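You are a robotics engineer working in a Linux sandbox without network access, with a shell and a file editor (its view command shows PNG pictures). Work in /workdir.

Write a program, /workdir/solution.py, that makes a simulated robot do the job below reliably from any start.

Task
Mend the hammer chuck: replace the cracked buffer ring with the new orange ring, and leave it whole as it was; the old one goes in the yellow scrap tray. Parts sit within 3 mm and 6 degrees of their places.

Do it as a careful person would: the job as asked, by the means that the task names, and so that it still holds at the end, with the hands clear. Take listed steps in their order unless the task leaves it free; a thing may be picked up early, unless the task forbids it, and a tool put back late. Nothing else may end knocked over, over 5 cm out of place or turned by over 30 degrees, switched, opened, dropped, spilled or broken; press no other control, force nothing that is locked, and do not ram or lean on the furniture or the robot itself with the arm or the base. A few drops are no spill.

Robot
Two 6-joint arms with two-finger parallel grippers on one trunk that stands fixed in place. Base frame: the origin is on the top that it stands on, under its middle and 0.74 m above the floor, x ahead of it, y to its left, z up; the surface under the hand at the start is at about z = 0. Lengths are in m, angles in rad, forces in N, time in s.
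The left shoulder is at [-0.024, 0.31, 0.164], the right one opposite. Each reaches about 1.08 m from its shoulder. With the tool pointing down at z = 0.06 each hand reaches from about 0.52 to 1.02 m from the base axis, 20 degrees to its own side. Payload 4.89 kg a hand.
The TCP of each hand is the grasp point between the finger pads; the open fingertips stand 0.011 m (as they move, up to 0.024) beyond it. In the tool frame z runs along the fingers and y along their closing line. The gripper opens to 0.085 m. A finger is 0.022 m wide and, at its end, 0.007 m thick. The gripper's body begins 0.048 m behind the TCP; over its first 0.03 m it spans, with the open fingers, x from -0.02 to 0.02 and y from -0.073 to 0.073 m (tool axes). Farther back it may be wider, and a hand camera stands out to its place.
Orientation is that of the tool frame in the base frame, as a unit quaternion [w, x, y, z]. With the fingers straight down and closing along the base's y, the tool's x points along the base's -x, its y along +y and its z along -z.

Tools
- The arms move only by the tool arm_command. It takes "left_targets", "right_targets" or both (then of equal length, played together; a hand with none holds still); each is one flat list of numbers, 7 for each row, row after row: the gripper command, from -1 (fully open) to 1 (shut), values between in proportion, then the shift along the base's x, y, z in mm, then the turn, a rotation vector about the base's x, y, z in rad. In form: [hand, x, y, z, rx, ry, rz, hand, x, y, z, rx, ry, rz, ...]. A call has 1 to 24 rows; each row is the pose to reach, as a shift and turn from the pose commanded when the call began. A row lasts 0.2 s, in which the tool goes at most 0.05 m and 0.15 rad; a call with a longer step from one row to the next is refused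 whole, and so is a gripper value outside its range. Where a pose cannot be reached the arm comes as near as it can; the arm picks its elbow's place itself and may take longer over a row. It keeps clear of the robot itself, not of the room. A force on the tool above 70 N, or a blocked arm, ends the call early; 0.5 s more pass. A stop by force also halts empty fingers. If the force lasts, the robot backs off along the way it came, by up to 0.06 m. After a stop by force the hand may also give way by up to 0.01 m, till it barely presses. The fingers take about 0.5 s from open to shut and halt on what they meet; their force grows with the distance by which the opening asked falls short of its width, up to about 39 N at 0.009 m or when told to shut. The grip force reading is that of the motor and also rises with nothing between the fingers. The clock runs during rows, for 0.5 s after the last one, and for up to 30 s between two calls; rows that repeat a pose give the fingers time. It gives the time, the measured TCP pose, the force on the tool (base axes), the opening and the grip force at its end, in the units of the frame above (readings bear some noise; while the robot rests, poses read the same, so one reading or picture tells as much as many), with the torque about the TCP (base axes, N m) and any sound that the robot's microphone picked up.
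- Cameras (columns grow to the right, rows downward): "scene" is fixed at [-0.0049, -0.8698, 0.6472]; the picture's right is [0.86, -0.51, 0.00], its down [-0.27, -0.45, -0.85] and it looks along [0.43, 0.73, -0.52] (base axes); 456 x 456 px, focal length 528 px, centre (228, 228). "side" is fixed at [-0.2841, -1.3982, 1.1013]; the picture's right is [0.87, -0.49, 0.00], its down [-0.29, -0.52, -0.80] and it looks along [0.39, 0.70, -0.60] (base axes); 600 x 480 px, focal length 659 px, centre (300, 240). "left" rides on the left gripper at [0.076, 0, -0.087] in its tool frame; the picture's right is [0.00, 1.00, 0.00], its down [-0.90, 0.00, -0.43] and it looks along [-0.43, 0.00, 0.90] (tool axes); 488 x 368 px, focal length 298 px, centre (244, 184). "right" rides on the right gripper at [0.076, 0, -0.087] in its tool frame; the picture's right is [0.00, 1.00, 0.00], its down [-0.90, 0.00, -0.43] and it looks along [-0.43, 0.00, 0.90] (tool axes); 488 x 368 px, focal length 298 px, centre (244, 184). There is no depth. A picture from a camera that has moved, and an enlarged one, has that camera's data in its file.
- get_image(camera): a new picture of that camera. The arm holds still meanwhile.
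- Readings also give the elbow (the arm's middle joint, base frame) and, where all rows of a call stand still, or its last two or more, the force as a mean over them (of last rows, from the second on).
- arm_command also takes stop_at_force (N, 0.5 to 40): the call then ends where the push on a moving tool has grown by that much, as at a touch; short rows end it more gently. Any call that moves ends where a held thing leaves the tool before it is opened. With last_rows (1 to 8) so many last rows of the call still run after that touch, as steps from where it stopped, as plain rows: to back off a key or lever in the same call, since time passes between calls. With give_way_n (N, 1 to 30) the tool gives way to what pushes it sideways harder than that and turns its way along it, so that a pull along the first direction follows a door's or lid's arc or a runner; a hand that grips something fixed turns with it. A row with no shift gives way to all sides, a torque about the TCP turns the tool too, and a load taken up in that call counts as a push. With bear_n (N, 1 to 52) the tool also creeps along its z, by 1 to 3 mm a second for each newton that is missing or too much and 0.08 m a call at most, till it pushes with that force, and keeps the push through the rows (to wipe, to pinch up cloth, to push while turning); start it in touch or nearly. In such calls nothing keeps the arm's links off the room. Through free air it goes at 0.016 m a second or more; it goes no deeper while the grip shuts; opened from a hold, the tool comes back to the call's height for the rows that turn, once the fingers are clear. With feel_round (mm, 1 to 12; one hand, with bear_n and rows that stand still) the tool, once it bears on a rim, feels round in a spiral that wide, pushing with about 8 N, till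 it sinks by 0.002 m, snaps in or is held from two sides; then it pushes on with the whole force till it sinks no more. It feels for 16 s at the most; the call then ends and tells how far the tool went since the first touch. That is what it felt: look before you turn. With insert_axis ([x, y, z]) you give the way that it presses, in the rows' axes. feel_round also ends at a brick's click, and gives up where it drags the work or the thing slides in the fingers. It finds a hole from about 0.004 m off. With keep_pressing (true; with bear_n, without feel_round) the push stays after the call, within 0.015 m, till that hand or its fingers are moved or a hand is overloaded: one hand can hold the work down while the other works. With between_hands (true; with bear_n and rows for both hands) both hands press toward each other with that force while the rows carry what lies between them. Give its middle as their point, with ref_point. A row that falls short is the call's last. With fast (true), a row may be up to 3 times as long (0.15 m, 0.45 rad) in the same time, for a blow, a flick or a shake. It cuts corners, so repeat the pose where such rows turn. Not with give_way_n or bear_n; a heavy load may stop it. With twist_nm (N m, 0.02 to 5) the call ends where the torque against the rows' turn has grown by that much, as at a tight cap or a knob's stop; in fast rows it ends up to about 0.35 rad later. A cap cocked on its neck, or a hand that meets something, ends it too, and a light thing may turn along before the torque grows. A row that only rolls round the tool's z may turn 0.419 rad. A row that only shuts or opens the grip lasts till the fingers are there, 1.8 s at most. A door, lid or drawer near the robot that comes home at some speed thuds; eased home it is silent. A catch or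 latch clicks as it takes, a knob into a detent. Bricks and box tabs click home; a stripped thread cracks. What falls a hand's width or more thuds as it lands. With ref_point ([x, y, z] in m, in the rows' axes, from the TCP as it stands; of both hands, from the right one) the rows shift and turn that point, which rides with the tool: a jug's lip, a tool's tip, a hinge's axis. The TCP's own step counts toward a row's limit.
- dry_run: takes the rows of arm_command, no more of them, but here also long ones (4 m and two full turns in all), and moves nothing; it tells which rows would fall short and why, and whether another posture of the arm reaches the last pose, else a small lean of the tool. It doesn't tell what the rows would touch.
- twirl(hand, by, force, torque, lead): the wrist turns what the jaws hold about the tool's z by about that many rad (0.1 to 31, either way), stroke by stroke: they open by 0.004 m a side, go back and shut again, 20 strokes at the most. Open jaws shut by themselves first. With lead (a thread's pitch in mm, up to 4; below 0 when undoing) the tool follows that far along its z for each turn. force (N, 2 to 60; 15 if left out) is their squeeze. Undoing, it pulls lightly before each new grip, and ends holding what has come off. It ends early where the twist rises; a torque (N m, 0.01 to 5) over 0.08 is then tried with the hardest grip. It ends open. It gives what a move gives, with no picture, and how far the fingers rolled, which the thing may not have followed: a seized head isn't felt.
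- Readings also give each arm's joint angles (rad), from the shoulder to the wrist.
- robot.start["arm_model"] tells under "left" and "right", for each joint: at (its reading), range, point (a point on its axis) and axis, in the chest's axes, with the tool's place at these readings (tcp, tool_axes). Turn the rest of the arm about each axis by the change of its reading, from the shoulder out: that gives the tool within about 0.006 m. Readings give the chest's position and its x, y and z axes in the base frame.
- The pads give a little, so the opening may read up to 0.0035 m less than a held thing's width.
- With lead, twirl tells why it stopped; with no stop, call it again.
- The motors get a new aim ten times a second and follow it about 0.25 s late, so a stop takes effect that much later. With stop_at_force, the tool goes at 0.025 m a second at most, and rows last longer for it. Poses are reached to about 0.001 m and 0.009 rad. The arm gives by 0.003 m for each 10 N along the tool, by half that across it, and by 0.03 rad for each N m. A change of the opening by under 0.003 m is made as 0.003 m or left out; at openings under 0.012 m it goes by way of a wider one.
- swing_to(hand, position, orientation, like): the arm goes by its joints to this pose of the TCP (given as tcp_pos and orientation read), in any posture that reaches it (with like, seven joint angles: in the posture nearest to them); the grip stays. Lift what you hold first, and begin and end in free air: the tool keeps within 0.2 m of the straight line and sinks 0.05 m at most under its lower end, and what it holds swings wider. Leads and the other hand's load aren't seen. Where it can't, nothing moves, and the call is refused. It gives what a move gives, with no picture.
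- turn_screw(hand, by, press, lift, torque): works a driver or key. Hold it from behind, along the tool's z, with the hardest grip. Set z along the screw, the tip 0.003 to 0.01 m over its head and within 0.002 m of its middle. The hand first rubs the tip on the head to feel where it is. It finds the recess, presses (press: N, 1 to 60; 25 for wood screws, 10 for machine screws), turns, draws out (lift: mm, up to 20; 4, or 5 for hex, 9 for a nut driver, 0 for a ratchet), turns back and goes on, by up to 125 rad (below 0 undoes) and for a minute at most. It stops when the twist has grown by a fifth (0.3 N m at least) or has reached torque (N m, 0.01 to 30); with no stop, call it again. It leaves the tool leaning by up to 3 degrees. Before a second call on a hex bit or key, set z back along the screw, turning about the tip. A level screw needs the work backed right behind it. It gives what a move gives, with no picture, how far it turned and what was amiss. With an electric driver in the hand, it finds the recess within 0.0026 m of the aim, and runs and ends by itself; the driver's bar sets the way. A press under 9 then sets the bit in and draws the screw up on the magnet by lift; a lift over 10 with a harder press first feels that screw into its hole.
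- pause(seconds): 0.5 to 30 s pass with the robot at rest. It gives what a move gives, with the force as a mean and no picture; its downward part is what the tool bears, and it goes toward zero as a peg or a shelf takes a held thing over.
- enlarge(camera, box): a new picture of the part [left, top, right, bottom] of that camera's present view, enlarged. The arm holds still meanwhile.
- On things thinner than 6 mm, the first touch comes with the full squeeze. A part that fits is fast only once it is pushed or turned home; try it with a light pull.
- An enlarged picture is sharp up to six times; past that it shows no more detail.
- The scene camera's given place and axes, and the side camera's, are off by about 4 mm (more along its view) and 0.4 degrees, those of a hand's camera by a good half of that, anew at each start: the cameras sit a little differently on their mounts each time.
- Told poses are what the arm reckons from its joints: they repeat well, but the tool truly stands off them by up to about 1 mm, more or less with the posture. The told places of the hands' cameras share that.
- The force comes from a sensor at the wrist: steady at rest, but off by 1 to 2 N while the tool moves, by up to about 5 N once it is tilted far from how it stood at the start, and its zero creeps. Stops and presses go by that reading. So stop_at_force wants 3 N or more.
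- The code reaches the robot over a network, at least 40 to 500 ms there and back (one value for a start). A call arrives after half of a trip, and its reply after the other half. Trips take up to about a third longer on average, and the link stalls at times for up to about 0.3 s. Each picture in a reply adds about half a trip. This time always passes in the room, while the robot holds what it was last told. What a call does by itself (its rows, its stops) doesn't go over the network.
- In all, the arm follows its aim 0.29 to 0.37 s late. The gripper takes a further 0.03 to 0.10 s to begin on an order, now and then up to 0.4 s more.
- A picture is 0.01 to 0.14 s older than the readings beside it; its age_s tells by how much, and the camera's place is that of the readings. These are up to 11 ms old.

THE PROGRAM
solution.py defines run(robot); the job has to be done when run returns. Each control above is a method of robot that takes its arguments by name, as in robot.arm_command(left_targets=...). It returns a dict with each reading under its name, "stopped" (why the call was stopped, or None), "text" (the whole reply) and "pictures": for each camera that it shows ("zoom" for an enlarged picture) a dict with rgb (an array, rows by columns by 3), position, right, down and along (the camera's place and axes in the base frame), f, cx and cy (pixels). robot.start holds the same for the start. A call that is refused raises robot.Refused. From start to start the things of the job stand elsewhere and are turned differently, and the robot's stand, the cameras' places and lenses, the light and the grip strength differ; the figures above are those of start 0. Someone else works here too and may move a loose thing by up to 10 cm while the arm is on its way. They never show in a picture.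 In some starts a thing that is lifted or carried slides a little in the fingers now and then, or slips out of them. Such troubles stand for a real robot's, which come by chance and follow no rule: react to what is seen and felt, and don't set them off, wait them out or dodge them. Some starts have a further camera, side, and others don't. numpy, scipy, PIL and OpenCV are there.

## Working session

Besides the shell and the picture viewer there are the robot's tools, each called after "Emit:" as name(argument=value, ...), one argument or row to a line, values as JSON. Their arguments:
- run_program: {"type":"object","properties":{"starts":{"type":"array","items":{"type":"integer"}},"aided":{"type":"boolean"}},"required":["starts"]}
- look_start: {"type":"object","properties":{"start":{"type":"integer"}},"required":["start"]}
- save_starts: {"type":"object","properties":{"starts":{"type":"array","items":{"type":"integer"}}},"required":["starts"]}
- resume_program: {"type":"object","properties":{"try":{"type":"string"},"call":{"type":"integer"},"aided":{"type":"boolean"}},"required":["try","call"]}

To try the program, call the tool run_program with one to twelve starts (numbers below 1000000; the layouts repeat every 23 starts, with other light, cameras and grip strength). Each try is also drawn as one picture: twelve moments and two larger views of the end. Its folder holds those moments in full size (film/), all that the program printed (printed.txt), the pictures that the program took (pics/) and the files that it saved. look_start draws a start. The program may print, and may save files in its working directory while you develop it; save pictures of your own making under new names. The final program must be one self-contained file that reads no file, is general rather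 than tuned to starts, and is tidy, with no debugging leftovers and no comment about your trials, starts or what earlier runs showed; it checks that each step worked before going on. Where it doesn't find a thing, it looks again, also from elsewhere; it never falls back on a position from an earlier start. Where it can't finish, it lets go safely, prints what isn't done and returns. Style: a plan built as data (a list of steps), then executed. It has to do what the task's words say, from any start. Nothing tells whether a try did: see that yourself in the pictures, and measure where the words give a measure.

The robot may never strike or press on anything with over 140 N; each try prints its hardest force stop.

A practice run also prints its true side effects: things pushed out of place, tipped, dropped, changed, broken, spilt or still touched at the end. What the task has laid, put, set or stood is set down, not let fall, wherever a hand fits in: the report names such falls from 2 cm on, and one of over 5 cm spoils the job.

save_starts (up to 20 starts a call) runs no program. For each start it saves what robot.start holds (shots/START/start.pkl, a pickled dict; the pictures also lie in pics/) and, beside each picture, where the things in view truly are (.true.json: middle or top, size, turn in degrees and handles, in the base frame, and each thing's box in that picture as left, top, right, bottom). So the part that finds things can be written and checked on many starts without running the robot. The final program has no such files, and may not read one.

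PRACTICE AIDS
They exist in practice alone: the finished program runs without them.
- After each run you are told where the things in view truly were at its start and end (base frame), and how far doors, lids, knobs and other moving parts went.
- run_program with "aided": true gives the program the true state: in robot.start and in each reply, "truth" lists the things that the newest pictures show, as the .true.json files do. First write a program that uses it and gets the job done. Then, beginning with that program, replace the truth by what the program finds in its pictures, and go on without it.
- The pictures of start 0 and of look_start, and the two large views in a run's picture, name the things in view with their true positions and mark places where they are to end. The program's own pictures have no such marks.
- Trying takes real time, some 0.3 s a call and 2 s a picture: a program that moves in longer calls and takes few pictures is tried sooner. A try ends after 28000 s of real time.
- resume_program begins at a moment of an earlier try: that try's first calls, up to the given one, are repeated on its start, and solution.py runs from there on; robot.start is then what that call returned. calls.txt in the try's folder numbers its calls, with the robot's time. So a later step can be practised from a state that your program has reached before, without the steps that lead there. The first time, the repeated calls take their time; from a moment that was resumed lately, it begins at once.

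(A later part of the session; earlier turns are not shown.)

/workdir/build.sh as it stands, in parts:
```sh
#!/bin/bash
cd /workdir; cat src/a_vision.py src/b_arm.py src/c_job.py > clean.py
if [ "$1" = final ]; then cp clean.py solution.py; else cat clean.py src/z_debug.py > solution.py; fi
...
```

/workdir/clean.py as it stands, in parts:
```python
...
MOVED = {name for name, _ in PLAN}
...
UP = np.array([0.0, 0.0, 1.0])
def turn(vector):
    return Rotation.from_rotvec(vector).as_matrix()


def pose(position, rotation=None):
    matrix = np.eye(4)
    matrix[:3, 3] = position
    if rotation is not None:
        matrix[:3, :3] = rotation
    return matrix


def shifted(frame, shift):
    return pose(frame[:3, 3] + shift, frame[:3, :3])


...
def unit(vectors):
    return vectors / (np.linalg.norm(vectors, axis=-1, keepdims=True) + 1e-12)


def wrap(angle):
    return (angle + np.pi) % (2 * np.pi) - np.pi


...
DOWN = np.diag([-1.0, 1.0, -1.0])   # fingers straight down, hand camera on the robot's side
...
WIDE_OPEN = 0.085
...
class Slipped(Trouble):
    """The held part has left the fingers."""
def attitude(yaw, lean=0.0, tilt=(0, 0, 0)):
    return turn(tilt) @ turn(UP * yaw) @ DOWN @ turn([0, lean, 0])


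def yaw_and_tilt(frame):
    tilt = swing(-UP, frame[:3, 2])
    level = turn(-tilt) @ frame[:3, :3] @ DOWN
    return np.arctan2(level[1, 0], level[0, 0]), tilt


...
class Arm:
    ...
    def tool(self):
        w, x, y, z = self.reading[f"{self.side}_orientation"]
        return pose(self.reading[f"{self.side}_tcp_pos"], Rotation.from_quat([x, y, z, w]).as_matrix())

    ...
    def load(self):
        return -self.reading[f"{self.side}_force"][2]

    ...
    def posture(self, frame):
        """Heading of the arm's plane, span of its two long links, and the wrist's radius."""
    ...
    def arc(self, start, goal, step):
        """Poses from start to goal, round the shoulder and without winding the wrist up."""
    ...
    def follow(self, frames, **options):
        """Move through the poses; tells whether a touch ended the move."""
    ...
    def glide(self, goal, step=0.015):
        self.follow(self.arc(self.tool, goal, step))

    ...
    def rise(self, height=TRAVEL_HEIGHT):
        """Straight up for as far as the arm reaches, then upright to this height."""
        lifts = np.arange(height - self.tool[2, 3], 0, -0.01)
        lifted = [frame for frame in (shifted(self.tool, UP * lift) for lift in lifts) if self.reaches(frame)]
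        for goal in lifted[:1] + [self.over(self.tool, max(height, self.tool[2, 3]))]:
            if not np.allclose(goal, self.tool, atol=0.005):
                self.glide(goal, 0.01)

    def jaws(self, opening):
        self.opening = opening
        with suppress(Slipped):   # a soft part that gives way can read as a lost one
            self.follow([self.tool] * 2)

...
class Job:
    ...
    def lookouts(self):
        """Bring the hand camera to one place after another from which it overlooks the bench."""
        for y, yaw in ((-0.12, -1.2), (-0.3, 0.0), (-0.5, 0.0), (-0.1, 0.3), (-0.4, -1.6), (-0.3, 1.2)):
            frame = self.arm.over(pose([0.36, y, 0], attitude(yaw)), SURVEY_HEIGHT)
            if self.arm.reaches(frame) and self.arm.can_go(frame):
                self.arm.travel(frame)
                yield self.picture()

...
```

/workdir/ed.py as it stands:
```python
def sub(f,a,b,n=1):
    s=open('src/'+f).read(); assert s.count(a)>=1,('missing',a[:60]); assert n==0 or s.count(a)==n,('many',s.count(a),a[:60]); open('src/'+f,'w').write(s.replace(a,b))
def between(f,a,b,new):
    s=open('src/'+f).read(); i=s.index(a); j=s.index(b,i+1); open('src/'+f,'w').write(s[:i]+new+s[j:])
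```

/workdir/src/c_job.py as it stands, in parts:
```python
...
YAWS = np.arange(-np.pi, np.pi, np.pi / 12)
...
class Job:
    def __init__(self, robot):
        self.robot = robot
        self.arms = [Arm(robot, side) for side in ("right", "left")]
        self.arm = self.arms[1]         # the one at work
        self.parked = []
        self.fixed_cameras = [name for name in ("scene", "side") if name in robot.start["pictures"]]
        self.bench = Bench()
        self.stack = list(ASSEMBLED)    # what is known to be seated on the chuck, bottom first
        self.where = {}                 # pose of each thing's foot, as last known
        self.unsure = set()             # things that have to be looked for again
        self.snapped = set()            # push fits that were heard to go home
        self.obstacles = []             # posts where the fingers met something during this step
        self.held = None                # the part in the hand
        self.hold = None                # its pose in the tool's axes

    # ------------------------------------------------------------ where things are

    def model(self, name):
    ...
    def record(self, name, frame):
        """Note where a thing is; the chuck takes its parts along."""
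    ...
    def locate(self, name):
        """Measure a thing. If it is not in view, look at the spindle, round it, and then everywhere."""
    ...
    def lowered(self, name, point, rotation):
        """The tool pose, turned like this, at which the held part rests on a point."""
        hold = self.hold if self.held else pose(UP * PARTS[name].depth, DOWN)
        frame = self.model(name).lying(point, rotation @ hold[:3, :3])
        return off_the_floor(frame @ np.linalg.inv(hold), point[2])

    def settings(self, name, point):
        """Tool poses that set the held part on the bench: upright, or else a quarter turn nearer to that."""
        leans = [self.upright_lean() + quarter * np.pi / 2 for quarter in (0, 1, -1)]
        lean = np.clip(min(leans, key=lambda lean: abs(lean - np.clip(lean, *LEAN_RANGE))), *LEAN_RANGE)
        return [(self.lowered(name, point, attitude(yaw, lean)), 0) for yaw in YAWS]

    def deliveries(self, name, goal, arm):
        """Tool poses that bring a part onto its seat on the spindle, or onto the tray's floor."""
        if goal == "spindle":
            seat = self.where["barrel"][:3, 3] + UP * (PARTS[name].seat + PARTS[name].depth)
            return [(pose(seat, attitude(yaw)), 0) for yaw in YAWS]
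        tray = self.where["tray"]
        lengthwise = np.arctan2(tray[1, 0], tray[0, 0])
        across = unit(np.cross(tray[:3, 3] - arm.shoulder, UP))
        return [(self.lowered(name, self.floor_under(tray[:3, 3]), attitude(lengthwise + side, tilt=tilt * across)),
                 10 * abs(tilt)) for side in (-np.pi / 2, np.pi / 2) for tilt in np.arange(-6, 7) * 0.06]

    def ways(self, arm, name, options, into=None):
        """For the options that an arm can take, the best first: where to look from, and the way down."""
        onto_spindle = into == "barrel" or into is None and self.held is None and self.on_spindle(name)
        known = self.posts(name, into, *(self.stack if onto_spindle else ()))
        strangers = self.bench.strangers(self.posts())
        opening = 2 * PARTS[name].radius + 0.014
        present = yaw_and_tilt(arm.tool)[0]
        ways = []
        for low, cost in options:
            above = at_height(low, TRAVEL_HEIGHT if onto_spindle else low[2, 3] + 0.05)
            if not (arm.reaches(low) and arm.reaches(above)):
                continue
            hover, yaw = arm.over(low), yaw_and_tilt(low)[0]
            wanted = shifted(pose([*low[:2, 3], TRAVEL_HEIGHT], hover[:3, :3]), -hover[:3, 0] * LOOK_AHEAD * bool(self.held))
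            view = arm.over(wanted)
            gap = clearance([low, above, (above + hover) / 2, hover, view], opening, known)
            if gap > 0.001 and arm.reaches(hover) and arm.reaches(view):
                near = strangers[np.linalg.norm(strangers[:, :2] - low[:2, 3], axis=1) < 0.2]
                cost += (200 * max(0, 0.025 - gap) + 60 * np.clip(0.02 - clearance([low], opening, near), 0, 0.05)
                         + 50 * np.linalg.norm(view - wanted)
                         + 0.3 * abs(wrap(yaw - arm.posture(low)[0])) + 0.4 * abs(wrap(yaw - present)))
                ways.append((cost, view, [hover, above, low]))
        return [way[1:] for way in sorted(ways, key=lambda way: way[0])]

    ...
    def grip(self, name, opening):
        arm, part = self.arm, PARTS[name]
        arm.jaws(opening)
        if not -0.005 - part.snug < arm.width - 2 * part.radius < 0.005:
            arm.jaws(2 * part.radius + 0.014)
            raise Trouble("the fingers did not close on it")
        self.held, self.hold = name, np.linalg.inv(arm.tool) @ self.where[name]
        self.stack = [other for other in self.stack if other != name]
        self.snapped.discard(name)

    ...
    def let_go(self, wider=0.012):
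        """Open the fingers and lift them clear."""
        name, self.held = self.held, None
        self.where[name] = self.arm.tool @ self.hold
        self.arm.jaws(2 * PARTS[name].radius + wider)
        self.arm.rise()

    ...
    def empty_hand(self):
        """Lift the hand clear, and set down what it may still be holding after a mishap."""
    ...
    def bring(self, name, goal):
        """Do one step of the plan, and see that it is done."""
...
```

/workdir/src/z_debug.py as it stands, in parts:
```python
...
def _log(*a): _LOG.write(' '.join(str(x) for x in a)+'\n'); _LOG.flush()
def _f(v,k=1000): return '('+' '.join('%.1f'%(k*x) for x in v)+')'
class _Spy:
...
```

Emit:
run_program(
  starts=[11,10,2,15,21,22],
  aided=true,
)

```text
start 11: the program ran to its end; ended at 447 s after 287 calls; force stops 0; side effects: none; picture: runs/033_start11/film.png
truly, at the start (base frame, m): hammer nose barrel middle [0.299, -0.196, 0.064], turned -88.0 degrees; orange ring middle [0.446, -0.368, 0.007], turned -72.0 degrees; grey grip sleeve middle [0.299, -0.196, 0.083], turned -88.0 degrees; black dust cap middle [0.299, -0.196, 0.12], turned -88.0 degrees; scrap tray top [0.447, -0.256, 0.004], turned 156.0 degrees; short bronze ring gear middle [0.416, -0.6, 0.007], turned -90.0 degrees; gearbox end cover middle [0.503, -0.6, 0.008], turned -90.0 degrees; tall black ring gear middle [0.326, -0.6, 0.01], turned -90.0 degrees; large ball bearing middle [0.426, -0.73, 0.005], turned -90.0 degrees; gearbox housing middle [0.336, -0.72, 0.038], turned -90.0 degrees; upper drill shell middle [0.392, 0.118, 0.012], turned -90.0 degrees; mixer gearbox leaflet middle [0.648, -0.845, 0.133], turned -90.0 degrees; drill battery middle [0.259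, 0.165, 0.024], turned -90.0 degrees; hammer chuck leaflet middle [0.635, -0.216, 0.133], turned -90.0 degrees; yellow scrap tray middle [0.447, -0.256, 0.015], turned 156.0 degrees; grey terminal block middle [0.491, 0.215, 0.015], turned -90.0 degrees
truly, at the end (base frame, m): hammer nose barrel middle [0.299, -0.196, 0.064], turned -88.0 degrees; orange ring middle [0.299, -0.195, 0.069], turned -70.0 degrees; grey grip sleeve middle [0.299, -0.196, 0.083], turned -88.0 degrees; black dust cap middle [0.299, -0.196, 0.12], turned -175.0 degrees; cracked buffer ring middle [0.445, -0.255, 0.011], turned -97.0 degrees; scrap tray top [0.447, -0.256, 0.004], turned 156.0 degrees; green control board middle [0.491, 0.275, 0.016], turned -90.0 degrees; grey terminal block middle [0.491, 0.215, 0.015], turned -90.0 degrees; lower drill shell middle [0.337, 0.316, 0.018], turned -90.0 degrees; yellow scrap tray middle [0.447, -0.256, 0.015], turned 156.0 degrees; cordless drill leaflet middle [0.637, 0.345, 0.133], turned -90.0 degrees; blue capacitor middle [0.491, 0.33, 0.015], turned -90.0 degrees; upper drill shell middle [0.392, 0.118, 0.012], turned -90.0 degrees; drill battery middle [0.259, 0.165, 0.024], turned -90.0 degrees; drill motor middle [0.494, 0.41, 0.018], turned -90.0 degrees; hammer chuck leaflet middle [0.635, -0.216, 0.133], turned -90.0 degrees
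The chuck is mended and the cracked ring lies in the scrap tray.
calls 287 clock 447.1 cpu 35

start 10: the program ran to its end; ended at 491 s after 300 calls; force stops 0; side effects: none; picture: runs/033_start10/film.png
truly, at the start (base frame, m): hammer nose barrel middle [0.344, -0.194, 0.064], turned -94.0 degrees; orange ring middle [0.275, -0.386, 0.007], turned -121.0 degrees; grey grip sleeve middle [0.344, -0.194, 0.083], turned -94.0 degrees; black dust cap middle [0.344, -0.194, 0.12], turned -94.0 degrees; scrap tray top [0.471, -0.37, 0.004], turned -90.0 degrees; short bronze ring gear middle [0.416, -0.6, 0.007], turned -90.0 degrees; gearbox end cover middle [0.503, -0.6, 0.008], turned -90.0 degrees; tall black ring gear middle [0.326, -0.6, 0.01], turned -90.0 degrees; upper drill shell middle [0.392, 0.118, 0.012], turned -90.0 degrees; gearbox housing middle [0.336, -0.72, 0.038], turned -90.0 degrees; large ball bearing middle [0.426, -0.73, 0.005], turned -90.0 degrees; hammer chuck leaflet middle [0.644, -0.2, 0.133], turned -90.0 degrees; yellow scrap tray middle [0.471, -0.37, 0.015], turned -90.0 degrees; drill battery middle [0.259, 0.165, 0.024], turned -90.0 degrees; mixer gearbox leaflet middle [0.648, -0.845, 0.133], turned -90.0 degrees; grey terminal block middle [0.491, 0.215, 0.015], turned -90.0 degrees
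truly, at the end (base frame, m): hammer nose barrel middle [0.341, -0.194, 0.064], turned -94.0 degrees; orange ring middle [0.341, -0.194, 0.069], turned -121.0 degrees; grey grip sleeve middle [0.342, -0.194, 0.083], turned -95.0 degrees; black dust cap middle [0.341, -0.194, 0.12], turned -95.0 degrees; cracked buffer ring middle [0.47, -0.369, 0.011], turned 9.0 degrees; scrap tray top [0.471, -0.37, 0.004], turned -90.0 degrees; hammer chuck leaflet middle [0.644, -0.2, 0.133], turned -90.0 degrees; yellow scrap tray middle [0.471, -0.37, 0.015], turned -90.0 degrees
The chuck is mended and the cracked ring lies in the scrap tray.
calls 300 clock 490.9 cpu 36

start 2: the program ran to its end; ended at 434 s after 312 calls; force stops 0; side effects: none; picture: runs/033_start2/film.png
truly, at the start (base frame, m): hammer nose barrel middle [0.417, -0.155, 0.064], turned -93.0 degrees; orange ring middle [0.347, -0.302, 0.007], turned 60.0 degrees; grey grip sleeve middle [0.417, -0.155, 0.083], turned -93.0 degrees; black dust cap middle [0.417, -0.155, 0.12], turned -93.0 degrees; scrap tray top [0.471, -0.37, 0.004], turned -90.0 degrees; short bronze ring gear middle [0.416, -0.6, 0.007], turned -90.0 degrees; yellow scrap tray middle [0.471, -0.37, 0.015], turned -90.0 degrees; tall black ring gear middle [0.326, -0.6, 0.01], turned -90.0 degrees; gearbox end cover middle [0.503, -0.6, 0.008], turned -90.0 degrees; gearbox housing middle [0.336, -0.72, 0.038], turned -90.0 degrees; large ball bearing middle [0.426, -0.73, 0.005], turned -90.0 degrees; hammer chuck leaflet middle [0.638, -0.232, 0.133], turned -91.0 degrees; upper drill shell middle [0.392, 0.118, 0.012], turned -90.0 degrees; drill battery middle [0.259, 0.165, 0.024], turned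 -90.0 degrees
truly, at the end (base frame, m): hammer nose barrel middle [0.417, -0.155, 0.064], turned -93.0 degrees; orange ring middle [0.417, -0.155, 0.069], turned 63.0 degrees; grey grip sleeve middle [0.417, -0.155, 0.083], turned -123.0 degrees; black dust cap middle [0.417, -0.155, 0.12], turned -138.0 degrees; cracked buffer ring middle [0.471, -0.369, 0.011], turned -170.0 degrees; scrap tray top [0.471, -0.37, 0.004], turned -90.0 degrees; hammer chuck leaflet middle [0.638, -0.232, 0.133], turned -91.0 degrees; green control board middle [0.491, 0.275, 0.016], turned -90.0 degrees; grey terminal block middle [0.491, 0.215, 0.015], turned -90.0 degrees; lower drill shell middle [0.337, 0.316, 0.018], turned -90.0 degrees; cordless drill leaflet middle [0.637, 0.345, 0.133], turned -90.0 degrees; blue capacitor middle [0.491, 0.33, 0.015], turned -90.0 degrees; upper drill shell middle [0.392, 0.118, 0.012], turned -90.0 degrees; drill battery middle [0.259, 0.165, 0.024], turned -90.0 degrees; drill motor middle [0.494, 0.41, 0.018], turned -90.0 degrees; yellow scrap tray middle [0.471, -0.37, 0.015], turned -90.0 degrees
stop ring: it slipped out of the fingers
The chuck is mended and the cracked ring lies in the scrap tray.
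calls 312 clock 433.8 cpu 36

start 15: the program ran to its end; ended at 466 s after 288 calls; force stops 0; side effects: none; picture: runs/033_start15/film.png
truly, at the start (base frame, m): hammer nose barrel middle [0.345, -0.323, 0.064], turned -32.0 degrees; orange ring middle [0.357, -0.54, 0.007], turned 118.0 degrees; grey grip sleeve middle [0.345, -0.323, 0.083], turned -32.0 degrees; black dust cap middle [0.345, -0.323, 0.12], turned -32.0 degrees; scrap tray top [0.471, -0.52, 0.004], turned -90.0 degrees; yellow scrap tray middle [0.471, -0.52, 0.015], turned -90.0 degrees; upper drill shell middle [0.392, -0.032, 0.012], turned -90.0 degrees; hammer chuck leaflet middle [0.633, -0.359, 0.133], turned -90.0 degrees; drill battery middle [0.259, 0.015, 0.024], turned -90.0 degrees; grey terminal block middle [0.491, 0.065, 0.015], turned -90.0 degrees; short bronze ring gear middle [0.416, -0.75, 0.007], turned -90.0 degrees; tall black ring gear middle [0.326, -0.75, 0.01], turned -90.0 degrees; green control board middle [0.491, 0.125, 0.016], turned -90.0 degrees; lower drill shell middle [0.337, 0.166, 0.018], turned -90.0 degrees; gearbox end cover middle [0.503, -0.75, 0.008], turned -90.0 degrees; blue capacitor middle [0.491, 0.18, 0.015], turned -90.0 degrees
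truly, at the end (base frame, m): hammer nose barrel middle [0.345, -0.322, 0.064], turned -32.0 degrees; orange ring middle [0.345, -0.323, 0.069], turned 113.0 degrees; grey grip sleeve middle [0.345, -0.322, 0.083], turned -62.0 degrees; black dust cap middle [0.345, -0.322, 0.12], turned -37.0 degrees; cracked buffer ring middle [0.472, -0.52, 0.011], turned -122.0 degrees; scrap tray top [0.471, -0.52, 0.004], turned -90.0 degrees; drill motor middle [0.494, 0.26, 0.018], turned -90.0 degrees; cordless drill leaflet middle [0.637, 0.195, 0.133], turned -90.0 degrees; blue capacitor middle [0.491, 0.18, 0.015], turned -90.0 degrees; lower drill shell middle [0.337, 0.166, 0.018], turned -90.0 degrees; green control board middle [0.491, 0.125, 0.016], turned -90.0 degrees; hammer chuck leaflet middle [0.633, -0.359, 0.133], turned -90.0 degrees; grey terminal block middle [0.491, 0.065, 0.015], turned -90.0 degrees; yellow scrap tray middle [0.471, -0.52, 0.015], turned -90.0 degrees; upper drill shell middle [0.392, -0.032, 0.012], turned -90.0 degrees; drill battery middle [0.259, 0.015, 0.024], turned -90.0 degrees
The chuck is mended and the cracked ring lies in the scrap tray.
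calls 288 clock 466.0 cpu 34

start 21: the program ran to its end; ended at 538 s after 341 calls; force stops 0; side effects: none; picture: runs/033_start21/film.png
truly, at the start (base frame, m): hammer nose barrel middle [0.334, -0.184, 0.064], turned -137.0 degrees; orange ring middle [0.258, -0.422, 0.007], turned -131.0 degrees; grey grip sleeve middle [0.334, -0.184, 0.083], turned -137.0 degrees; black dust cap middle [0.334, -0.184, 0.12], turned -137.0 degrees; scrap tray top [0.375, -0.337, 0.004], turned 12.0 degrees; hammer chuck leaflet middle [0.578, -0.189, 0.133], turned -92.0 degrees; short bronze ring gear middle [0.416, -0.6, 0.007], turned -90.0 degrees; gearbox end cover middle [0.503, -0.6, 0.008], turned -90.0 degrees; upper drill shell middle [0.392, 0.118, 0.012], turned -90.0 degrees; tall black ring gear middle [0.326, -0.6, 0.01], turned -90.0 degrees; yellow scrap tray middle [0.375, -0.337, 0.015], turned 12.0 degrees; large ball bearing middle [0.426, -0.73, 0.005], turned -90.0 degrees; gearbox housing middle [0.336, -0.72, 0.038], turned -90.0 degrees; drill battery middle [0.259, 0.165, 0.024], turned -90.0 degrees
truly, at the end (base frame, m): hammer nose barrel middle [0.334, -0.184, 0.064], turned -137.0 degrees; orange ring middle [0.334, -0.184, 0.069], turned -131.0 degrees; grey grip sleeve middle [0.334, -0.184, 0.083], turned -136.0 degrees; black dust cap middle [0.334, -0.184, 0.12], turned -137.0 degrees; cracked buffer ring middle [0.377, -0.335, 0.011], turned 129.0 degrees; scrap tray top [0.375, -0.337, 0.004], turned 12.0 degrees; hammer chuck leaflet middle [0.578, -0.189, 0.133], turned -92.0 degrees; yellow scrap tray middle [0.375, -0.337, 0.015], turned 12.0 degrees; upper drill shell middle [0.392, 0.118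, 0.012], turned -90.0 degrees
orange ring: it is not seen between the fingers
orange ring: it is not seen between the fingers
stop ring: the fingers did not close on it
The chuck is mended and the cracked ring lies in the scrap tray.
calls 341 clock 537.6 cpu 48

start 22: the program ran to its end; ended at 412 s after 291 calls; force stops 0; side effects: none; picture: runs/033_start22/film.png
truly, at the start (base frame, m): hammer nose barrel middle [0.425, -0.115, 0.064], turned -108.0 degrees; orange ring middle [0.265, -0.407, 0.007], turned 33.0 degrees; grey grip sleeve middle [0.425, -0.115, 0.083], turned -108.0 degrees; black dust cap middle [0.425, -0.115, 0.12], turned -108.0 degrees; scrap tray top [0.428, -0.333, 0.004], turned 147.0 degrees; upper drill shell middle [0.392, 0.118, 0.012], turned -90.0 degrees; hammer chuck leaflet middle [0.629, -0.247, 0.133], turned -87.0 degrees; grey terminal block middle [0.491, 0.215, 0.015], turned -90.0 degrees; yellow scrap tray middle [0.428, -0.333, 0.015], turned 147.0 degrees; short bronze ring gear middle [0.416, -0.6, 0.007], turned -90.0 degrees; tall black ring gear middle [0.326, -0.6, 0.01], turned -90.0 degrees; green control board middle [0.491, 0.275, 0.016], turned -90.0 degrees; gearbox end cover middle [0.503, -0.6, 0.008], turned -90.0 degrees; cordless drill leaflet middle [0.637, 0.345, 0.133], turned -90.0 degrees; blue capacitor middle [0.491, 0.33, 0.015], turned -90.0 degrees; gearbox housing middle [0.336, -0.72, 0.038], turned -90.0 degrees
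truly, at the end (base frame, m): hammer nose barrel middle [0.425, -0.115, 0.064], turned -108.0 degrees; orange ring middle [0.426, -0.115, 0.069], turned 34.0 degrees; grey grip sleeve middle [0.425, -0.115, 0.083], turned -108.0 degrees; black dust cap middle [0.425, -0.115, 0.12], turned -111.0 degrees; cracked buffer ring middle [0.429, -0.333, 0.011], turned -129.0 degrees; scrap tray top [0.428, -0.333, 0.004], turned 147.0 degrees; hammer chuck leaflet middle [0.629, -0.247, 0.133], turned -87.0 degrees; upper drill shell middle [0.392, 0.118, 0.012], turned -90.0 degrees; yellow scrap tray middle [0.428, -0.333, 0.015], turned 147.0 degrees
orange ring: it is not seen between the fingers
The chuck is mended and the cracked ring lies in the scrap tray.
calls 291 clock 412.3 cpu 36
```

```bash
cd /workdir && cp -r src src_v2 && cat > e42.py <<'E'
from ed import *
sub('c_job.py','''        self.hold = None                # its pose in the tool's axes
''','''        self.hold = None                # its pose in the tool's axes
        self.unturned = 0.0             # the hand's yaw at which it is turned as it was at first
        self.turned = dict.fromkeys(MOVED, 0.0)   # how far each part was turned when it was last let go
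''')
sub('c_job.py','''        return [(self.lowered(name, point, attitude(yaw, lean)), 0) for yaw in YAWS]
''','''        return [(self.lowered(name, point, attitude(yaw, lean)), 0) for yaw in self.unturned + YAWS]
''')
sub('c_job.py','''            return [(pose(seat, attitude(yaw)), 0) for yaw in YAWS]
''','''            return [(pose(seat, attitude(yaw)), 0) for yaw in self.unturned + YAWS]
''')
sub('c_job.py','''        present = yaw_and_tilt(arm.tool)[0]
''','''        handiest = self.unturned if self.held else yaw_and_tilt(arm.tool)[0]
''')
sub('c_job.py','''+ 0.3 * abs(wrap(yaw - arm.posture(low)[0])) + 0.4 * abs(wrap(yaw - present)))''','''+ 0.25 * abs(wrap(yaw - arm.posture(low)[0])) + 0.5 * abs(wrap(yaw - handiest)))''')
sub('c_job.py','''        self.held, self.hold = name, np.linalg.inv(arm.tool) @ self.where[name]
''','''        self.held, self.hold = name, np.linalg.inv(arm.tool) @ self.where[name]
        self.unturned = yaw_and_tilt(arm.tool)[0] - self.turned[name]
''')
sub('c_job.py','''        self.where[name] = self.arm.tool @ self.hold
        self.arm.jaws(2''','''        self.where[name] = self.arm.tool @ self.hold
        self.turned[name] = yaw_and_tilt(self.arm.tool)[0] - self.unturned
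        self.arm.jaws(2''')
E
python3 e42.py && ./build.sh && cat > exp.py <<'E'
import pickle, dataclasses
def mkjob(robot,start,side):
    spy=_Spy(robot); now=robot.start
    spy.start=pickle.load(open('/workdir/shots/%d/start.pkl'%start,'rb'))
    job=Job(spy)
    for a in job.arms: a.reading=now
    job.arm=[a for a in job.arms if a.side==side][0]; job.parked=[a for a in job.arms if a is not job.arm]
    job.arm.opening=job.arm.width
    return job
def run(robot):
    job=mkjob(robot,11,'right'); arm=job.arm; name='stop ring'
    job.stack=['barrel','cracked ring','stop ring']; job.record('barrel',pose([.2985,-.1952,0]))
    for n,p in (('grip sleeve',(.171,-.154)),('dust cap',(.276,-.0695)),('orange ring',(.446,-.368))): job.record(n,pose([*p,0]))
    job.record('tray',pose([.447,-.256,0],turn(UP*np.radians(156))))
    job.stack.pop(); job.held=name; job.hold=pose(UP*0.023,DOWN); arm.opening=0
    job.empty_hand(); _log('load',arm.load)
    job.locate(name); job.bring(name,'bench')
E
cat clean.py src/z_debug.py exp.py > solution.py; ls shots | tr '\n' ' '
```

```text
1387 solution.py
0 1 10 11 12 13 14 15 16 17 18 19 2 20 21 22 3 4 5 6 7 8 9 
```

Emit:
resume_program(
  try="032_start11",
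  call=102,
  aided=true,
)

```text
start 11: the program ran to its end; ended at 221 s after 49 calls; force stops 0; side effects: none; picture: runs/034_start11/film.png
truly, at the start (base frame, m): hammer nose barrel middle [0.299, -0.196, 0.064], turned -88.0 degrees; orange ring middle [0.446, -0.368, 0.007], turned -72.0 degrees; grey grip sleeve middle [0.299, -0.196, 0.083], turned -88.0 degrees; black dust cap middle [0.299, -0.196, 0.12], turned -88.0 degrees; scrap tray top [0.447, -0.256, 0.004], turned 156.0 degrees; short bronze ring gear middle [0.416, -0.6, 0.007], turned -90.0 degrees; gearbox end cover middle [0.503, -0.6, 0.008], turned -90.0 degrees; tall black ring gear middle [0.326, -0.6, 0.01], turned -90.0 degrees; large ball bearing middle [0.426, -0.73, 0.005], turned -90.0 degrees; gearbox housing middle [0.336, -0.72, 0.038], turned -90.0 degrees; upper drill shell middle [0.392, 0.118, 0.012], turned -90.0 degrees; mixer gearbox leaflet middle [0.648, -0.845, 0.133], turned -90.0 degrees; drill battery middle [0.259, 0.165, 0.024], turned -90.0 degrees; hammer chuck leaflet middle [0.635, -0.216, 0.133], turned -90.0 degrees; yellow scrap tray middle [0.447, -0.256, 0.015], turned 156.0 degrees; grey terminal block middle [0.491, 0.215, 0.015], turned -90.0 degrees
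truly, at the end (base frame, m): hammer nose barrel middle [0.298, -0.196, 0.064], turned -88.0 degrees; orange ring middle [0.446, -0.368, 0.007], turned -72.0 degrees; bronze stop ring middle [0.447, -0.149, 0.005], turned -167.0 degrees; grey grip sleeve middle [0.171, -0.155, 0.025], turned -118.0 degrees; black dust cap middle [0.276, -0.071, 0.012], turned -88.0 degrees; cracked buffer ring middle [0.298, -0.196, 0.069], turned -88.0 degrees; scrap tray top [0.447, -0.256, 0.004], turned 156.0 degrees; yellow scrap tray middle [0.447, -0.256, 0.015], turned 156.0 degrees; hammer chuck leaflet middle [0.635, -0.216, 0.133], turned -90.0 degrees; upper drill shell middle [0.392, 0.118, 0.012], turned -90.0 degrees; green control board middle [0.491, 0.275, 0.016], turned -90.0 degrees; grey terminal block middle [0.491, 0.215, 0.015], turned -90.0 degrees; lower drill shell middle [0.337, 0.316, 0.018], turned -90.0 degrees; cordless drill leaflet middle [0.637, 0.345, 0.133], turned -90.0 degrees; blue capacitor middle [0.491, 0.33, 0.015], turned -90.0 degrees; drill battery middle [0.259, 0.165, 0.024], turned -90.0 degrees
stop ring: it slipped out of the fingers
```

```bash
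cd /workdir && grep -vE "^fit|get_image|enlarge" runs/034_start11/log.txt | cut -c1-150 | head -40
```

```text
   #1 t159 r (298.4 -195.7 123.3) F [0.2, 0.4, 0.0] w58.7 gf0.1   
   #2 t161 r (298.2 -195.8 189.6) F [-0.4, 0.2, 0.0] w58.7 gf0.3   
load -0.0
spot_on_spindle ['stop ring'] True (296.5 -194.8 80.5) az1.00 ERR(-2.5 1.2 -0.5) tilt0 3 0.3s
take_over [] (None, 'right') 0.0s
   #5 t164 r (298.2 -195.8 189.5) F [-0.5, 0.2, 0.0] w61.6 gf0.1   
choose ['stop ring'] (296.5 -194.8 99.0) yaw 2.09 tilt (0.0 -0.0 0.0) 0.0s
   #7 t166 r (296.7 -194.5 190.9) F [0.1, -0.4, -0.3] w61.6 gf0.0   
spot_on_spindle ['stop ring'] True (296.3 -194.6 80.5) az1.00 ERR(-2.7 1.4 -0.5) tilt0 3 0.3s
   #11 t171 r (296.6 -195.0 189.5) F [0.2, 0.3, 0.3] w61.6 gf0.0   
   #15 t175 r (332.0 -229.3 190.3) F [-0.1, 0.7, 0.1] w61.6 gf0.1   
   #19 t180 r (296.7 -194.0 190.0) F [-0.1, -0.2, 0.0] w61.6 gf0.0   
   #23 t186 r (302.0 -159.3 189.4) F [0.0, -0.1, 0.1] w61.6 gf0.0   
   #24 t189 r (302.6 -144.5 190.5) F [-0.6, -0.5, 0.2] w61.6 gf0.1   
   #28 t193 r (296.5 -194.5 190.2) F [0.2, 0.6, 0.1] w61.6 gf0.1   
calibrate ['barrel'] (-1.2 -1.1 0.3)(1.0 0.3 -2.5) 0.9s
choose ['stop ring'] (296.3 -194.6 99.0) yaw 2.62 tilt (0.0 -0.0 0.0) 0.0s
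   #32 t196 r (296.3 -194.6 190.0) F [-0.3, 0.1, 0.2] w61.6 gf0.0   
spot_on_spindle ['stop ring'] True (298.0 -195.1 80.5) az1.00 ERR(-1.0 0.9 -0.5) tilt0 3 0.2s
   #35 t198 r (297.8 -194.8 190.1) F [-0.3, 0.1, 0.3] w61.6 gf0.1   
   #36 t203 r (298.1 -195.9 98.8) F [0.2, 0.6, 0.2] w61.6 gf0.0 {'stop_at_force': 7}  
   #37 t204 r (298.1 -196.0 99.0) F [-0.4, -0.1, 0.1] w46.9 gf23.8   
   #38 t210 r (297.6 -195.7 190.0) F [0.2, -0.1, -0.8] w46.9 gf23.5 {'stop_at_force': 8}  
look_in_hand [] stop ring hold (-0.3 -0.1 24.1) lean 0.3 w46.9 ERR(-0.7 -0.1 0.6) tilt0 0.8s
pick ['stop ring'] (None, 'right') 2.4s
choose ['stop ring'] (399.9 -109.9 24.2) yaw -0.01 tilt (0.0 0.3 -0.0) 0.0s
   #42 t214 r (373.9 -148.9 189.7) F [-0.2, -0.1, 0.0] w0.0 gf19.3  stopped in row 13 (right hand): the held thing left the tool; the commanded pose i
set_aside [] TROUBLE it slipped out of the fingers
   #43 t216 r (373.9 -149.0 189.9) F [-0.6, 0.3, -0.1] w0.0 gf19.7   
   #44 t218 r (373.9 -149.0 189.8) F [-0.5, 0.0, -0.3] w59.2 gf0.1   
spot ['stop ring'] False (374.0 -148.9 170.3) az1.00 ERR(-73.0 0.1 165.3) tilt0 2 0.1s
bring ['stop ring', 'bench'] (None, 'right') 6.1s
```

```bash
cd /workdir && grep -nE "^   #(17[0-9]|18[0-9]|19[0-3]) t|TROUBLE" runs/026_start10/log.txt | cut -c1-150 | head -16; python3 - <<'E'
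s=open('exp.py').read()
s=s[:s.index('def run(robot):')]+'''def run(robot):
    job=mkjob(robot,10,'left'); arm=job.arm; name='orange ring'
    job.stack=['barrel']; job.record('barrel',pose([.342,-.193,0]))
    for n,p in (('stop ring',(.469,-.201)),('grip sleeve',(.395,-.071)),('dust cap',(.221,-.161)),('orange ring',(.275,-.386))): job.record(n,pose([*p,0]))
    job.record('tray',pose([.471,-.37,0],turn(UP*np.radians(90))))
    arm.rise(); arm.jaws(0.06); list(islice(job.lookouts(),3))
    job.locate(name); job.bring(name,'spindle')
'''
open('exp.py','w').write(s)
E
cat clean.py src/z_debug.py exp.py > solution.py
```

```text
252:   #172 t287 l (341.1 -193.3 190.0) F [-0.3, -0.3, 0.0] w47.3 gf0.0   
253:   #173 t288 l (340.7 -193.2 169.1) F [0.1, -0.1, 0.5] w47.3 gf0.0   
254:   #174 t290 l (341.5 -192.2 169.0) F [0.0, -0.3, 0.5] w47.3 gf0.0   
255:   #175 t292 l (341.3 -192.2 153.8) F [0.3, -0.3, 0.9] w47.3 gf0.1 {'stop_at_force': 6}  
259:look_in_hand [] TROUBLE it is not seen between the fingers
260:work_over [] TROUBLE it is not seen between the fingers
261:slide_on [] TROUBLE it is not seen between the fingers
262:   #179 t296 l (341.5 -192.2 190.3) F [0.0, -0.4, -0.3] w47.3 gf0.0   
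263:   #180 t297 l (341.5 -192.3 190.2) F [0.2, -0.2, -0.2] w0.0 gf35.5   
264:   #181 t299 l (341.5 -192.3 190.2) F [0.1, -0.4, -0.1] w60.1 gf0.1   
270:   #184 t306 l (341.3 -192.7 190.1) F [-0.3, 0.1, 0.0] w60.1 gf0.0   
632:search ['orange ring'] TROUBLE the orange ring is nowhere to be seen
1057:search ['orange ring'] TROUBLE the orange ring is nowhere to be seen
1499:search ['orange ring'] TROUBLE the orange ring is nowhere to be seen
1941:search ['orange ring'] TROUBLE the orange ring is nowhere to be seen
2387:search ['orange ring'] TROUBLE the orange ring is nowhere to be seen
```

Emit:
resume_program(
  try="026_start10",
  call=181,
  aided=true,
)

```text
start 10: the program ran to its end; ended at 483 s after 114 calls; force stops 0; side effects: none; picture: runs/035_start10/film.png
truly, at the start (base frame, m): hammer nose barrel middle [0.344, -0.194, 0.064], turned -94.0 degrees; orange ring middle [0.275, -0.386, 0.007], turned -121.0 degrees; grey grip sleeve middle [0.344, -0.194, 0.083], turned -94.0 degrees; black dust cap middle [0.344, -0.194, 0.12], turned -94.0 degrees; scrap tray top [0.471, -0.37, 0.004], turned -90.0 degrees; short bronze ring gear middle [0.416, -0.6, 0.007], turned -90.0 degrees; gearbox end cover middle [0.503, -0.6, 0.008], turned -90.0 degrees; tall black ring gear middle [0.326, -0.6, 0.01], turned -90.0 degrees; upper drill shell middle [0.392, 0.118, 0.012], turned -90.0 degrees; gearbox housing middle [0.336, -0.72, 0.038], turned -90.0 degrees; large ball bearing middle [0.426, -0.73, 0.005], turned -90.0 degrees; hammer chuck leaflet middle [0.644, -0.2, 0.133], turned -90.0 degrees; yellow scrap tray middle [0.471, -0.37, 0.015], turned -90.0 degrees; drill battery middle [0.259, 0.165, 0.024], turned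 -90.0 degrees; mixer gearbox leaflet middle [0.648, -0.845, 0.133], turned -90.0 degrees; grey terminal block middle [0.491, 0.215, 0.015], turned -90.0 degrees
truly, at the end (base frame, m): hammer nose barrel middle [0.342, -0.193, 0.064], turned -94.0 degrees; orange ring middle [0.342, -0.193, 0.069], turned -114.0 degrees; bronze stop ring middle [0.469, -0.201, 0.005], turned -170.0 degrees; grey grip sleeve middle [0.395, -0.071, 0.025], turned -124.0 degrees; black dust cap middle [0.221, -0.161, 0.012], turned -110.0 degrees; cracked buffer ring middle [0.465, -0.371, 0.011], turned 131.0 degrees; scrap tray top [0.471, -0.37, 0.004], turned -90.0 degrees; yellow scrap tray middle [0.471, -0.37, 0.015], turned -90.0 degrees; hammer chuck leaflet middle [0.644, -0.2, 0.133], turned -90.0 degrees; drill battery middle [0.259, 0.165, 0.024], turned -90.0 degrees; tall black ring gear middle [0.326, -0.6, 0.01], turned -90.0 degrees
orange ring: it sits badly in the fingers
```

```bash
cd /workdir && grep -E "^(spot|choose|look_in|pick|set_aside|work_over|bring|calib)" runs/035_start10/log.txt | cut -c1-140 | head -40
```

```text
spot ['orange ring'] False (275.0 -386.0 7.0) az1.00 ERR(-17.0 -192.0 -16.0) tilt58 1 0.1s
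choose ['orange ring'] (287.1 -191.1 39.6) yaw -0.09 tilt (-0.6 -6.1 0.0) 0.0s
spot ['orange ring'] True (290.3 -192.8 23.2) az0.52 ERR(-1.7 1.2 0.2) tilt58 1 1.2s
calibrate ['orange ring'] (-0.2 -0.5 4.0)(-0.2 -0.3 0.2) 7.1s
choose ['orange ring'] (288.5 -192.7 39.6) yaw -0.09 tilt (-0.6 -6.1 0.0) 0.0s
spot ['orange ring'] True (290.2 -193.1 23.2) az0.52 ERR(-1.8 0.9 0.2) tilt58 1 1.3s
spot ['orange ring'] True (290.4 -193.1 23.2) az0.52 ERR(-1.6 0.9 0.2) tilt58 1 1.4s
look_in_hand [] orange ring hold (-4.4 0.3 21.1) lean 51.9 w42.0 ERR(1.6 -0.0 -0.7) tilt51 0.6s
pick ['orange ring'] (None, 'left') 12.0s
look_in_hand [] orange ring hold (-4.4 0.3 21.1) lean 52.0 w42.0 ERR(1.6 -0.0 -0.7) tilt51 0.7s
look_in_hand [] orange ring hold (-4.5 0.3 23.8) lean 52.0 w27.3 ERR(1.5 -0.1 -0.2) tilt51 0.7s
choose ['orange ring'] (315.9 -316.7 22.9) yaw -0.09 tilt (4.7 51.8 -0.0) 0.0s
set_aside [] (None, 'left') 0.1s
spot ['orange ring'] True (300.8 -315.4 7.0) az1.00 ERR(-1.2 0.6 0.0) tilt0 1 0.2s
choose ['orange ring'] (300.8 -315.4 23.5) yaw -0.26 tilt (0.0 -0.0 0.0) 0.1s
spot ['orange ring'] True (300.8 -315.3 7.0) az1.00 ERR(-1.2 0.7 0.0) tilt0 1 0.2s
spot ['orange ring'] True (300.8 -315.4 7.0) az1.00 ERR(-1.2 0.6 0.0) tilt0 1 0.2s
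look_in_hand [] orange ring hold (-0.8 0.1 24.0) lean -0.5 w44.1 ERR(1.1 0.6 -0.1) tilt1 0.6s
pick ['orange ring'] (None, 'left') 1.2s
look_in_hand [] orange ring hold (-0.7 0.1 23.9) lean -0.5 w44.1 ERR(1.1 0.7 -0.2) tilt1 0.6s
choose ['orange ring', 'barrel'] (342.0 -193.0 85.5) yaw -0.26 tilt (0.0 -0.0 0.0) 0.0s
spot ['barrel'] True (340.7 -192.6 64.0) az1.00 ERR(-1.3 0.4 0.0) tilt0 1 0.2s
look_in_hand [] orange ring hold (-0.4 0.1 24.2) lean -0.6 w44.1 ERR(1.9 0.4 -0.0) tilt0 0.6s
look_in_hand [] orange ring hold (-4.0 0.5 25.7) lean -2.3 w47.3 ERR(-2.3 0.9 4.1) tilt6 0.7s
look_in_hand [] orange ring hold (0.5 -0.1 21.1) lean -6.4 w48.1 ERR(1.9 0.4 -0.2) tilt5 0.7s
look_in_hand [] orange ring hold (-0.8 -0.1 21.5) lean 0.3 w48.1 ERR(1.3 -0.2 0.1) tilt2 0.7s
work_over [] (None, 'left') 2.1s
spot_on_spindle ['orange ring'] True (340.7 -192.8 69.0) az1.00 ERR(-1.3 0.2 0.0) tilt0 2 0.2s
bring ['orange ring', 'spindle'] (None, 'left') 19.1s
```

```bash
cd /workdir && cat > src/z_drop.py <<'E'


# ======== development only: drop parts on the way
_rng=np.random.default_rng(); _J=[]; _DROPS={}
_init=Job.__init__
def _i(s,r): _init(s,r); _J.append(s)
Job.__init__=_i
_travel=Arm.travel
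def _t(arm,goal):
    job=_J[0]
    if job.held and arm is job.arm and _DROPS.get(job.held,0)<DROPMAX.get(job.held,1) and _rng.random()<0.6:
        route=arm.route(goal)
        if len(route)>6:
            _DROPS[job.held]=_DROPS.get(job.held,0)+1
            k=int(_rng.integers(3,len(route)-1)); lean=_rng.choice([0,0.5,1.0])
            arm.follow(route[:k])
            if lean: arm.glide(pose(arm.tool[:3,3],attitude(yaw_and_tilt(arm.tool)[0],lean)))
            _log('DROP',job.held,_f(arm.tool[:3,3]),lean)
            arm.opening=WIDE_OPEN; arm.follow(arm.arc(arm.tool,shifted(arm.tool,unit(_rng.normal(size=3)*[1,1,0])*0.04),0.012))
            raise Slipped('dropped by the harness')
    return _travel(arm,goal)
Arm.travel=_t
DROPMAX={'dust cap':2,'grip sleeve':2}
E
cat clean.py src/z_debug.py src/z_drop.py > solution.py
```

```text
(no output)
```

Emit:
run_program(
  starts=[45,40,32],
  aided=true,
)

```text
start 45: the program ran to its end; ended at 601 s after 296 calls; force stops 0; side effects: th cap on the floor; picture: runs/036_start45/film.png
truly, at the start (base frame, m): hammer nose barrel middle [0.425, -0.115, 0.064], turned -108.0 degrees; orange ring middle [0.265, -0.407, 0.007], turned 33.0 degrees; grey grip sleeve middle [0.425, -0.115, 0.083], turned -108.0 degrees; black dust cap middle [0.425, -0.115, 0.12], turned -108.0 degrees; scrap tray top [0.428, -0.333, 0.004], turned 147.0 degrees; short bronze ring gear middle [0.416, -0.6, 0.007], turned -90.0 degrees; yellow scrap tray middle [0.428, -0.333, 0.015], turned 147.0 degrees; tall black ring gear middle [0.326, -0.6, 0.01], turned -90.0 degrees; gearbox end cover middle [0.503, -0.6, 0.008], turned -90.0 degrees; gearbox housing middle [0.336, -0.72, 0.038], turned -90.0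 degrees; hammer chuck leaflet middle [0.629, -0.247, 0.133], turned -87.0 degrees; large ball bearing middle [0.426, -0.73, 0.005], turned -90.0 degrees; upper drill shell middle [0.392, 0.118, 0.012], turned -90.0 degrees; drill battery middle [0.259, 0.165, 0.024], turned -90.0 degrees
truly, at the end (base frame, m): hammer nose barrel middle [0.425, -0.115, 0.064], turned -108.0 degrees; orange ring middle [0.265, -0.407, 0.007], turned 33.0 degrees; grey grip sleeve middle [0.425, -0.115, 0.083], turned -108.0 degrees; black dust cap middle [-0.666, -0.007, -0.718], turned 104.0 degrees; scrap tray top [0.43, -0.335, 0.004], turned 148.0 degrees; hammer chuck leaflet middle [0.651, -0.238, 0.133], turned -89.0 degrees; green control board middle [0.491, 0.275, 0.016], turned -90.0 degrees; grey terminal block middle [0.491, 0.215, 0.015], turned -90.0 degrees; lower drill shell middle [0.337, 0.316, 0.018], turned -90.0 degrees; cordless drill leaflet middle [0.637, 0.345, 0.133], turned -90.0 degrees; blue capacitor middle [0.491, 0.33, 0.015], turned -90.0 degrees; upper drill shell middle [0.392, 0.118, 0.012], turned -90.0 degrees; drill battery middle [0.259, 0.165, 0.024], turned -90.0 degrees; drill motor middle [0.494, 0.41, 0.018], turned -90.0 degrees; yellow scrap tray middle [0.43, -0.335, 0.015], turned 148.0 degrees
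dust cap: dropped by the harness
dust cap: the dust cap is not where it was
dust cap: the left hand finds no way to get there
dust cap: neither hand can get to it
dust cap: neither hand can get to it
dust cap: the left hand finds no way to get there
dust cap: the dust cap is not where it was
dust cap: the dust cap is not where it was
dust cap: the dust cap is not where it was
dust cap: the dust cap is not where it was
dust cap: the dust cap could not be measured at rest
dust cap: the dust cap could not be measured at rest
dust cap: the dust cap is not where it was
dust cap: the dust cap could not be measured at rest
Stopped: the dust cap could not be brought to the bench. Not done: dust cap to the bench, grip sleeve to the bench, stop ring to the bench, cracked ring to the tray, orange ring to the spindle, stop ring to the spindle, grip sleeve to the spindle, dust cap to the spindle
calls 296 clock 601.1 cpu 308

start 40: the program ran to its end; ended at 732 s after 377 calls; force stops 0; side effects: none; picture: runs/036_start40/film.png
truly, at the start (base frame, m): hammer nose barrel middle [0.407, -0.355, 0.064], turned -123.0 degrees; orange ring middle [0.295, -0.233, 0.007], turned -47.0 degrees; grey grip sleeve middle [0.407, -0.355, 0.083], turned -123.0 degrees; black dust cap middle [0.407, -0.355, 0.12], turned -123.0 degrees; scrap tray top [0.255, -0.417, 0.004], turned 163.0 degrees; hammer chuck leaflet middle [0.628, -0.141, 0.133], turned -91.0 degrees; upper drill shell middle [0.392, 0.118, 0.012], turned -90.0 degrees; gearbox end cover middle [0.503, -0.6, 0.008], turned -90.0 degrees; short bronze ring gear middle [0.416, -0.6, 0.007], turned -90.0 degrees; drill battery middle [0.259, 0.165, 0.024], turned -90.0 degrees; tall black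 ring gear middle [0.326, -0.6, 0.01], turned -90.0 degrees; large ball bearing middle [0.426, -0.73, 0.005], turned -90.0 degrees; gearbox housing middle [0.336, -0.72, 0.038], turned -90.0 degrees; grey terminal block middle [0.491, 0.215, 0.015], turned -90.0 degrees; mixer gearbox leaflet middle [0.648, -0.845, 0.133], turned -90.0 degrees; yellow scrap tray middle [0.255, -0.417, 0.015], turned 163.0 degrees
truly, at the end (base frame, m): hammer nose barrel middle [0.407, -0.355, 0.064], turned -123.0 degrees; orange ring middle [0.295, -0.233, 0.007], turned -47.0 degrees; grey grip sleeve middle [0.407, -0.356, 0.083], turned -123.0 degrees; black dust cap middle [0.342, 0.033, 0.012], turned 28.0 degrees; scrap tray top [0.255, -0.417, 0.004], turned 163.0 degrees; green control board middle [0.491, 0.275, 0.016], turned -90.0 degrees; grey terminal block middle [0.491, 0.215, 0.015], turned -90.0 degrees; lower drill shell middle [0.337, 0.316, 0.018], turned -90.0 degrees; yellow scrap tray middle [0.255, -0.417, 0.015], turned 163.0 degrees; cordless drill leaflet middle [0.637, 0.345, 0.133], turned -90.0 degrees; blue capacitor middle [0.491, 0.33, 0.015], turned -90.0 degrees; upper drill shell middle [0.392, 0.119, 0.012], turned -90.0 degrees; drill battery middle [0.259, 0.165, 0.024], turned -90.0 degrees; drill motor middle [0.494, 0.41, 0.018], turned -90.0 degrees; hammer chuck leaflet middle [0.628, -0.141, 0.133], turned -91.0 degrees; short bronze ring gear middle [0.416, -0.6, 0.007], turned -90.0 degrees
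dust cap: dropped by the harness
dust cap: the dust cap is not where it was
dust cap: the dust cap is not where it was
dust cap: the left hand finds no way to get there
dust cap: the dust cap is not where it was
dust cap: the dust cap is not where it was
dust cap: the dust cap could not be measured at rest
dust cap: the fingers did not close on it
dust cap: the fingers did not close on it
dust cap: the fingers did not close on it
dust cap: the dust cap is not where it was
dust cap: the dust cap is not where it was
dust cap: the dust cap could not be measured at rest
dust cap: the dust cap could not be measured at rest
Stopped: the dust cap could not be brought to the bench. Not done: dust cap to the bench, grip sleeve to the bench, stop ring to the bench, cracked ring to the tray, orange ring to the spindle, stop ring to the spindle, grip sleeve to the spindle, dust cap to the spindle
calls 377 clock 732.4 cpu 417

start 32: the program ran to its end; ended at 689 s after 348 calls; force stops 0; side effects: none; picture: runs/036_start32/film.png
truly, at the start (base frame, m): hammer nose barrel middle [0.402, -0.203, 0.064], turned -131.0 degrees; orange ring middle [0.278, -0.335, 0.007], turned -141.0 degrees; grey grip sleeve middle [0.402, -0.203, 0.083], turned -131.0 degrees; black dust cap middle [0.402, -0.203, 0.12], turned -131.0 degrees; scrap tray top [0.471, -0.37, 0.004], turned -90.0 degrees; gearbox end cover middle [0.503, -0.6, 0.008], turned -90.0 degrees; short bronze ring gear middle [0.416, -0.6, 0.007], turned -90.0 degrees; yellow scrap tray middle [0.471, -0.37, 0.015], turned -90.0 degrees; tall black ring gear middle [0.326, -0.6, 0.01], turned -90.0 degrees; upper drill shell middle [0.392, 0.118, 0.012], turned -90.0 degrees; large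 ball bearing middle [0.426, -0.73, 0.005], turned -90.0 degrees; hammer chuck leaflet middle [0.644, -0.255, 0.133], turned -90.0 degrees; gearbox housing middle [0.336, -0.72, 0.038], turned -90.0 degrees; drill battery middle [0.259, 0.165, 0.024], turned -90.0 degrees; mixer gearbox leaflet middle [0.648, -0.845, 0.133], turned -90.0 degrees; grey terminal block middle [0.491, 0.215, 0.015], turned -90.0 degrees
truly, at the end (base frame, m): hammer nose barrel middle [0.399, -0.202, 0.064], turned -131.0 degrees; orange ring middle [0.399, -0.203, 0.069], turned -140.0 degrees; bronze stop ring middle [0.399, -0.202, 0.081], turned -131.0 degrees; grey grip sleeve middle [0.576, 0.111, 0.029], turned -76.0 degrees; black dust cap middle [0.311, -0.114, 0.012], turned -131.0 degrees; cracked buffer ring middle [0.466, -0.371, 0.011], turned -37.0 degrees; scrap tray top [0.472, -0.37, 0.004], turned -90.0 degrees; hammer chuck leaflet middle [0.644, -0.255, 0.133], turned -90.0 degrees; yellow scrap tray middle [0.472, -0.37, 0.015], turned -90.0 degrees
cracked ring: the fingers are empty
cracked ring: the fingers are empty
cracked ring: the fingers are empty
cracked ring: the fingers are empty
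grip sleeve: dropped by the harness
grip sleeve: the left hand finds no way to get there
grip sleeve: neither hand can get to it
grip sleeve: neither hand can get to it
grip sleeve: neither hand can get to it
grip sleeve: neither hand can get to it
grip sleeve: neither hand can get to it
grip sleeve: neither hand can get to it
grip sleeve: neither hand can get to it
grip sleeve: neither hand can get to it
grip sleeve: neither hand can get to it
grip sleeve: neither hand can get to it
grip sleeve: neither hand can get to it
grip sleeve: neither hand can get to it
Stopped: the grip sleeve could not be brought to the spindle. Not done: grip sleeve to the spindle, dust cap to the spindle
calls 348 clock 689.1 cpu 200
```

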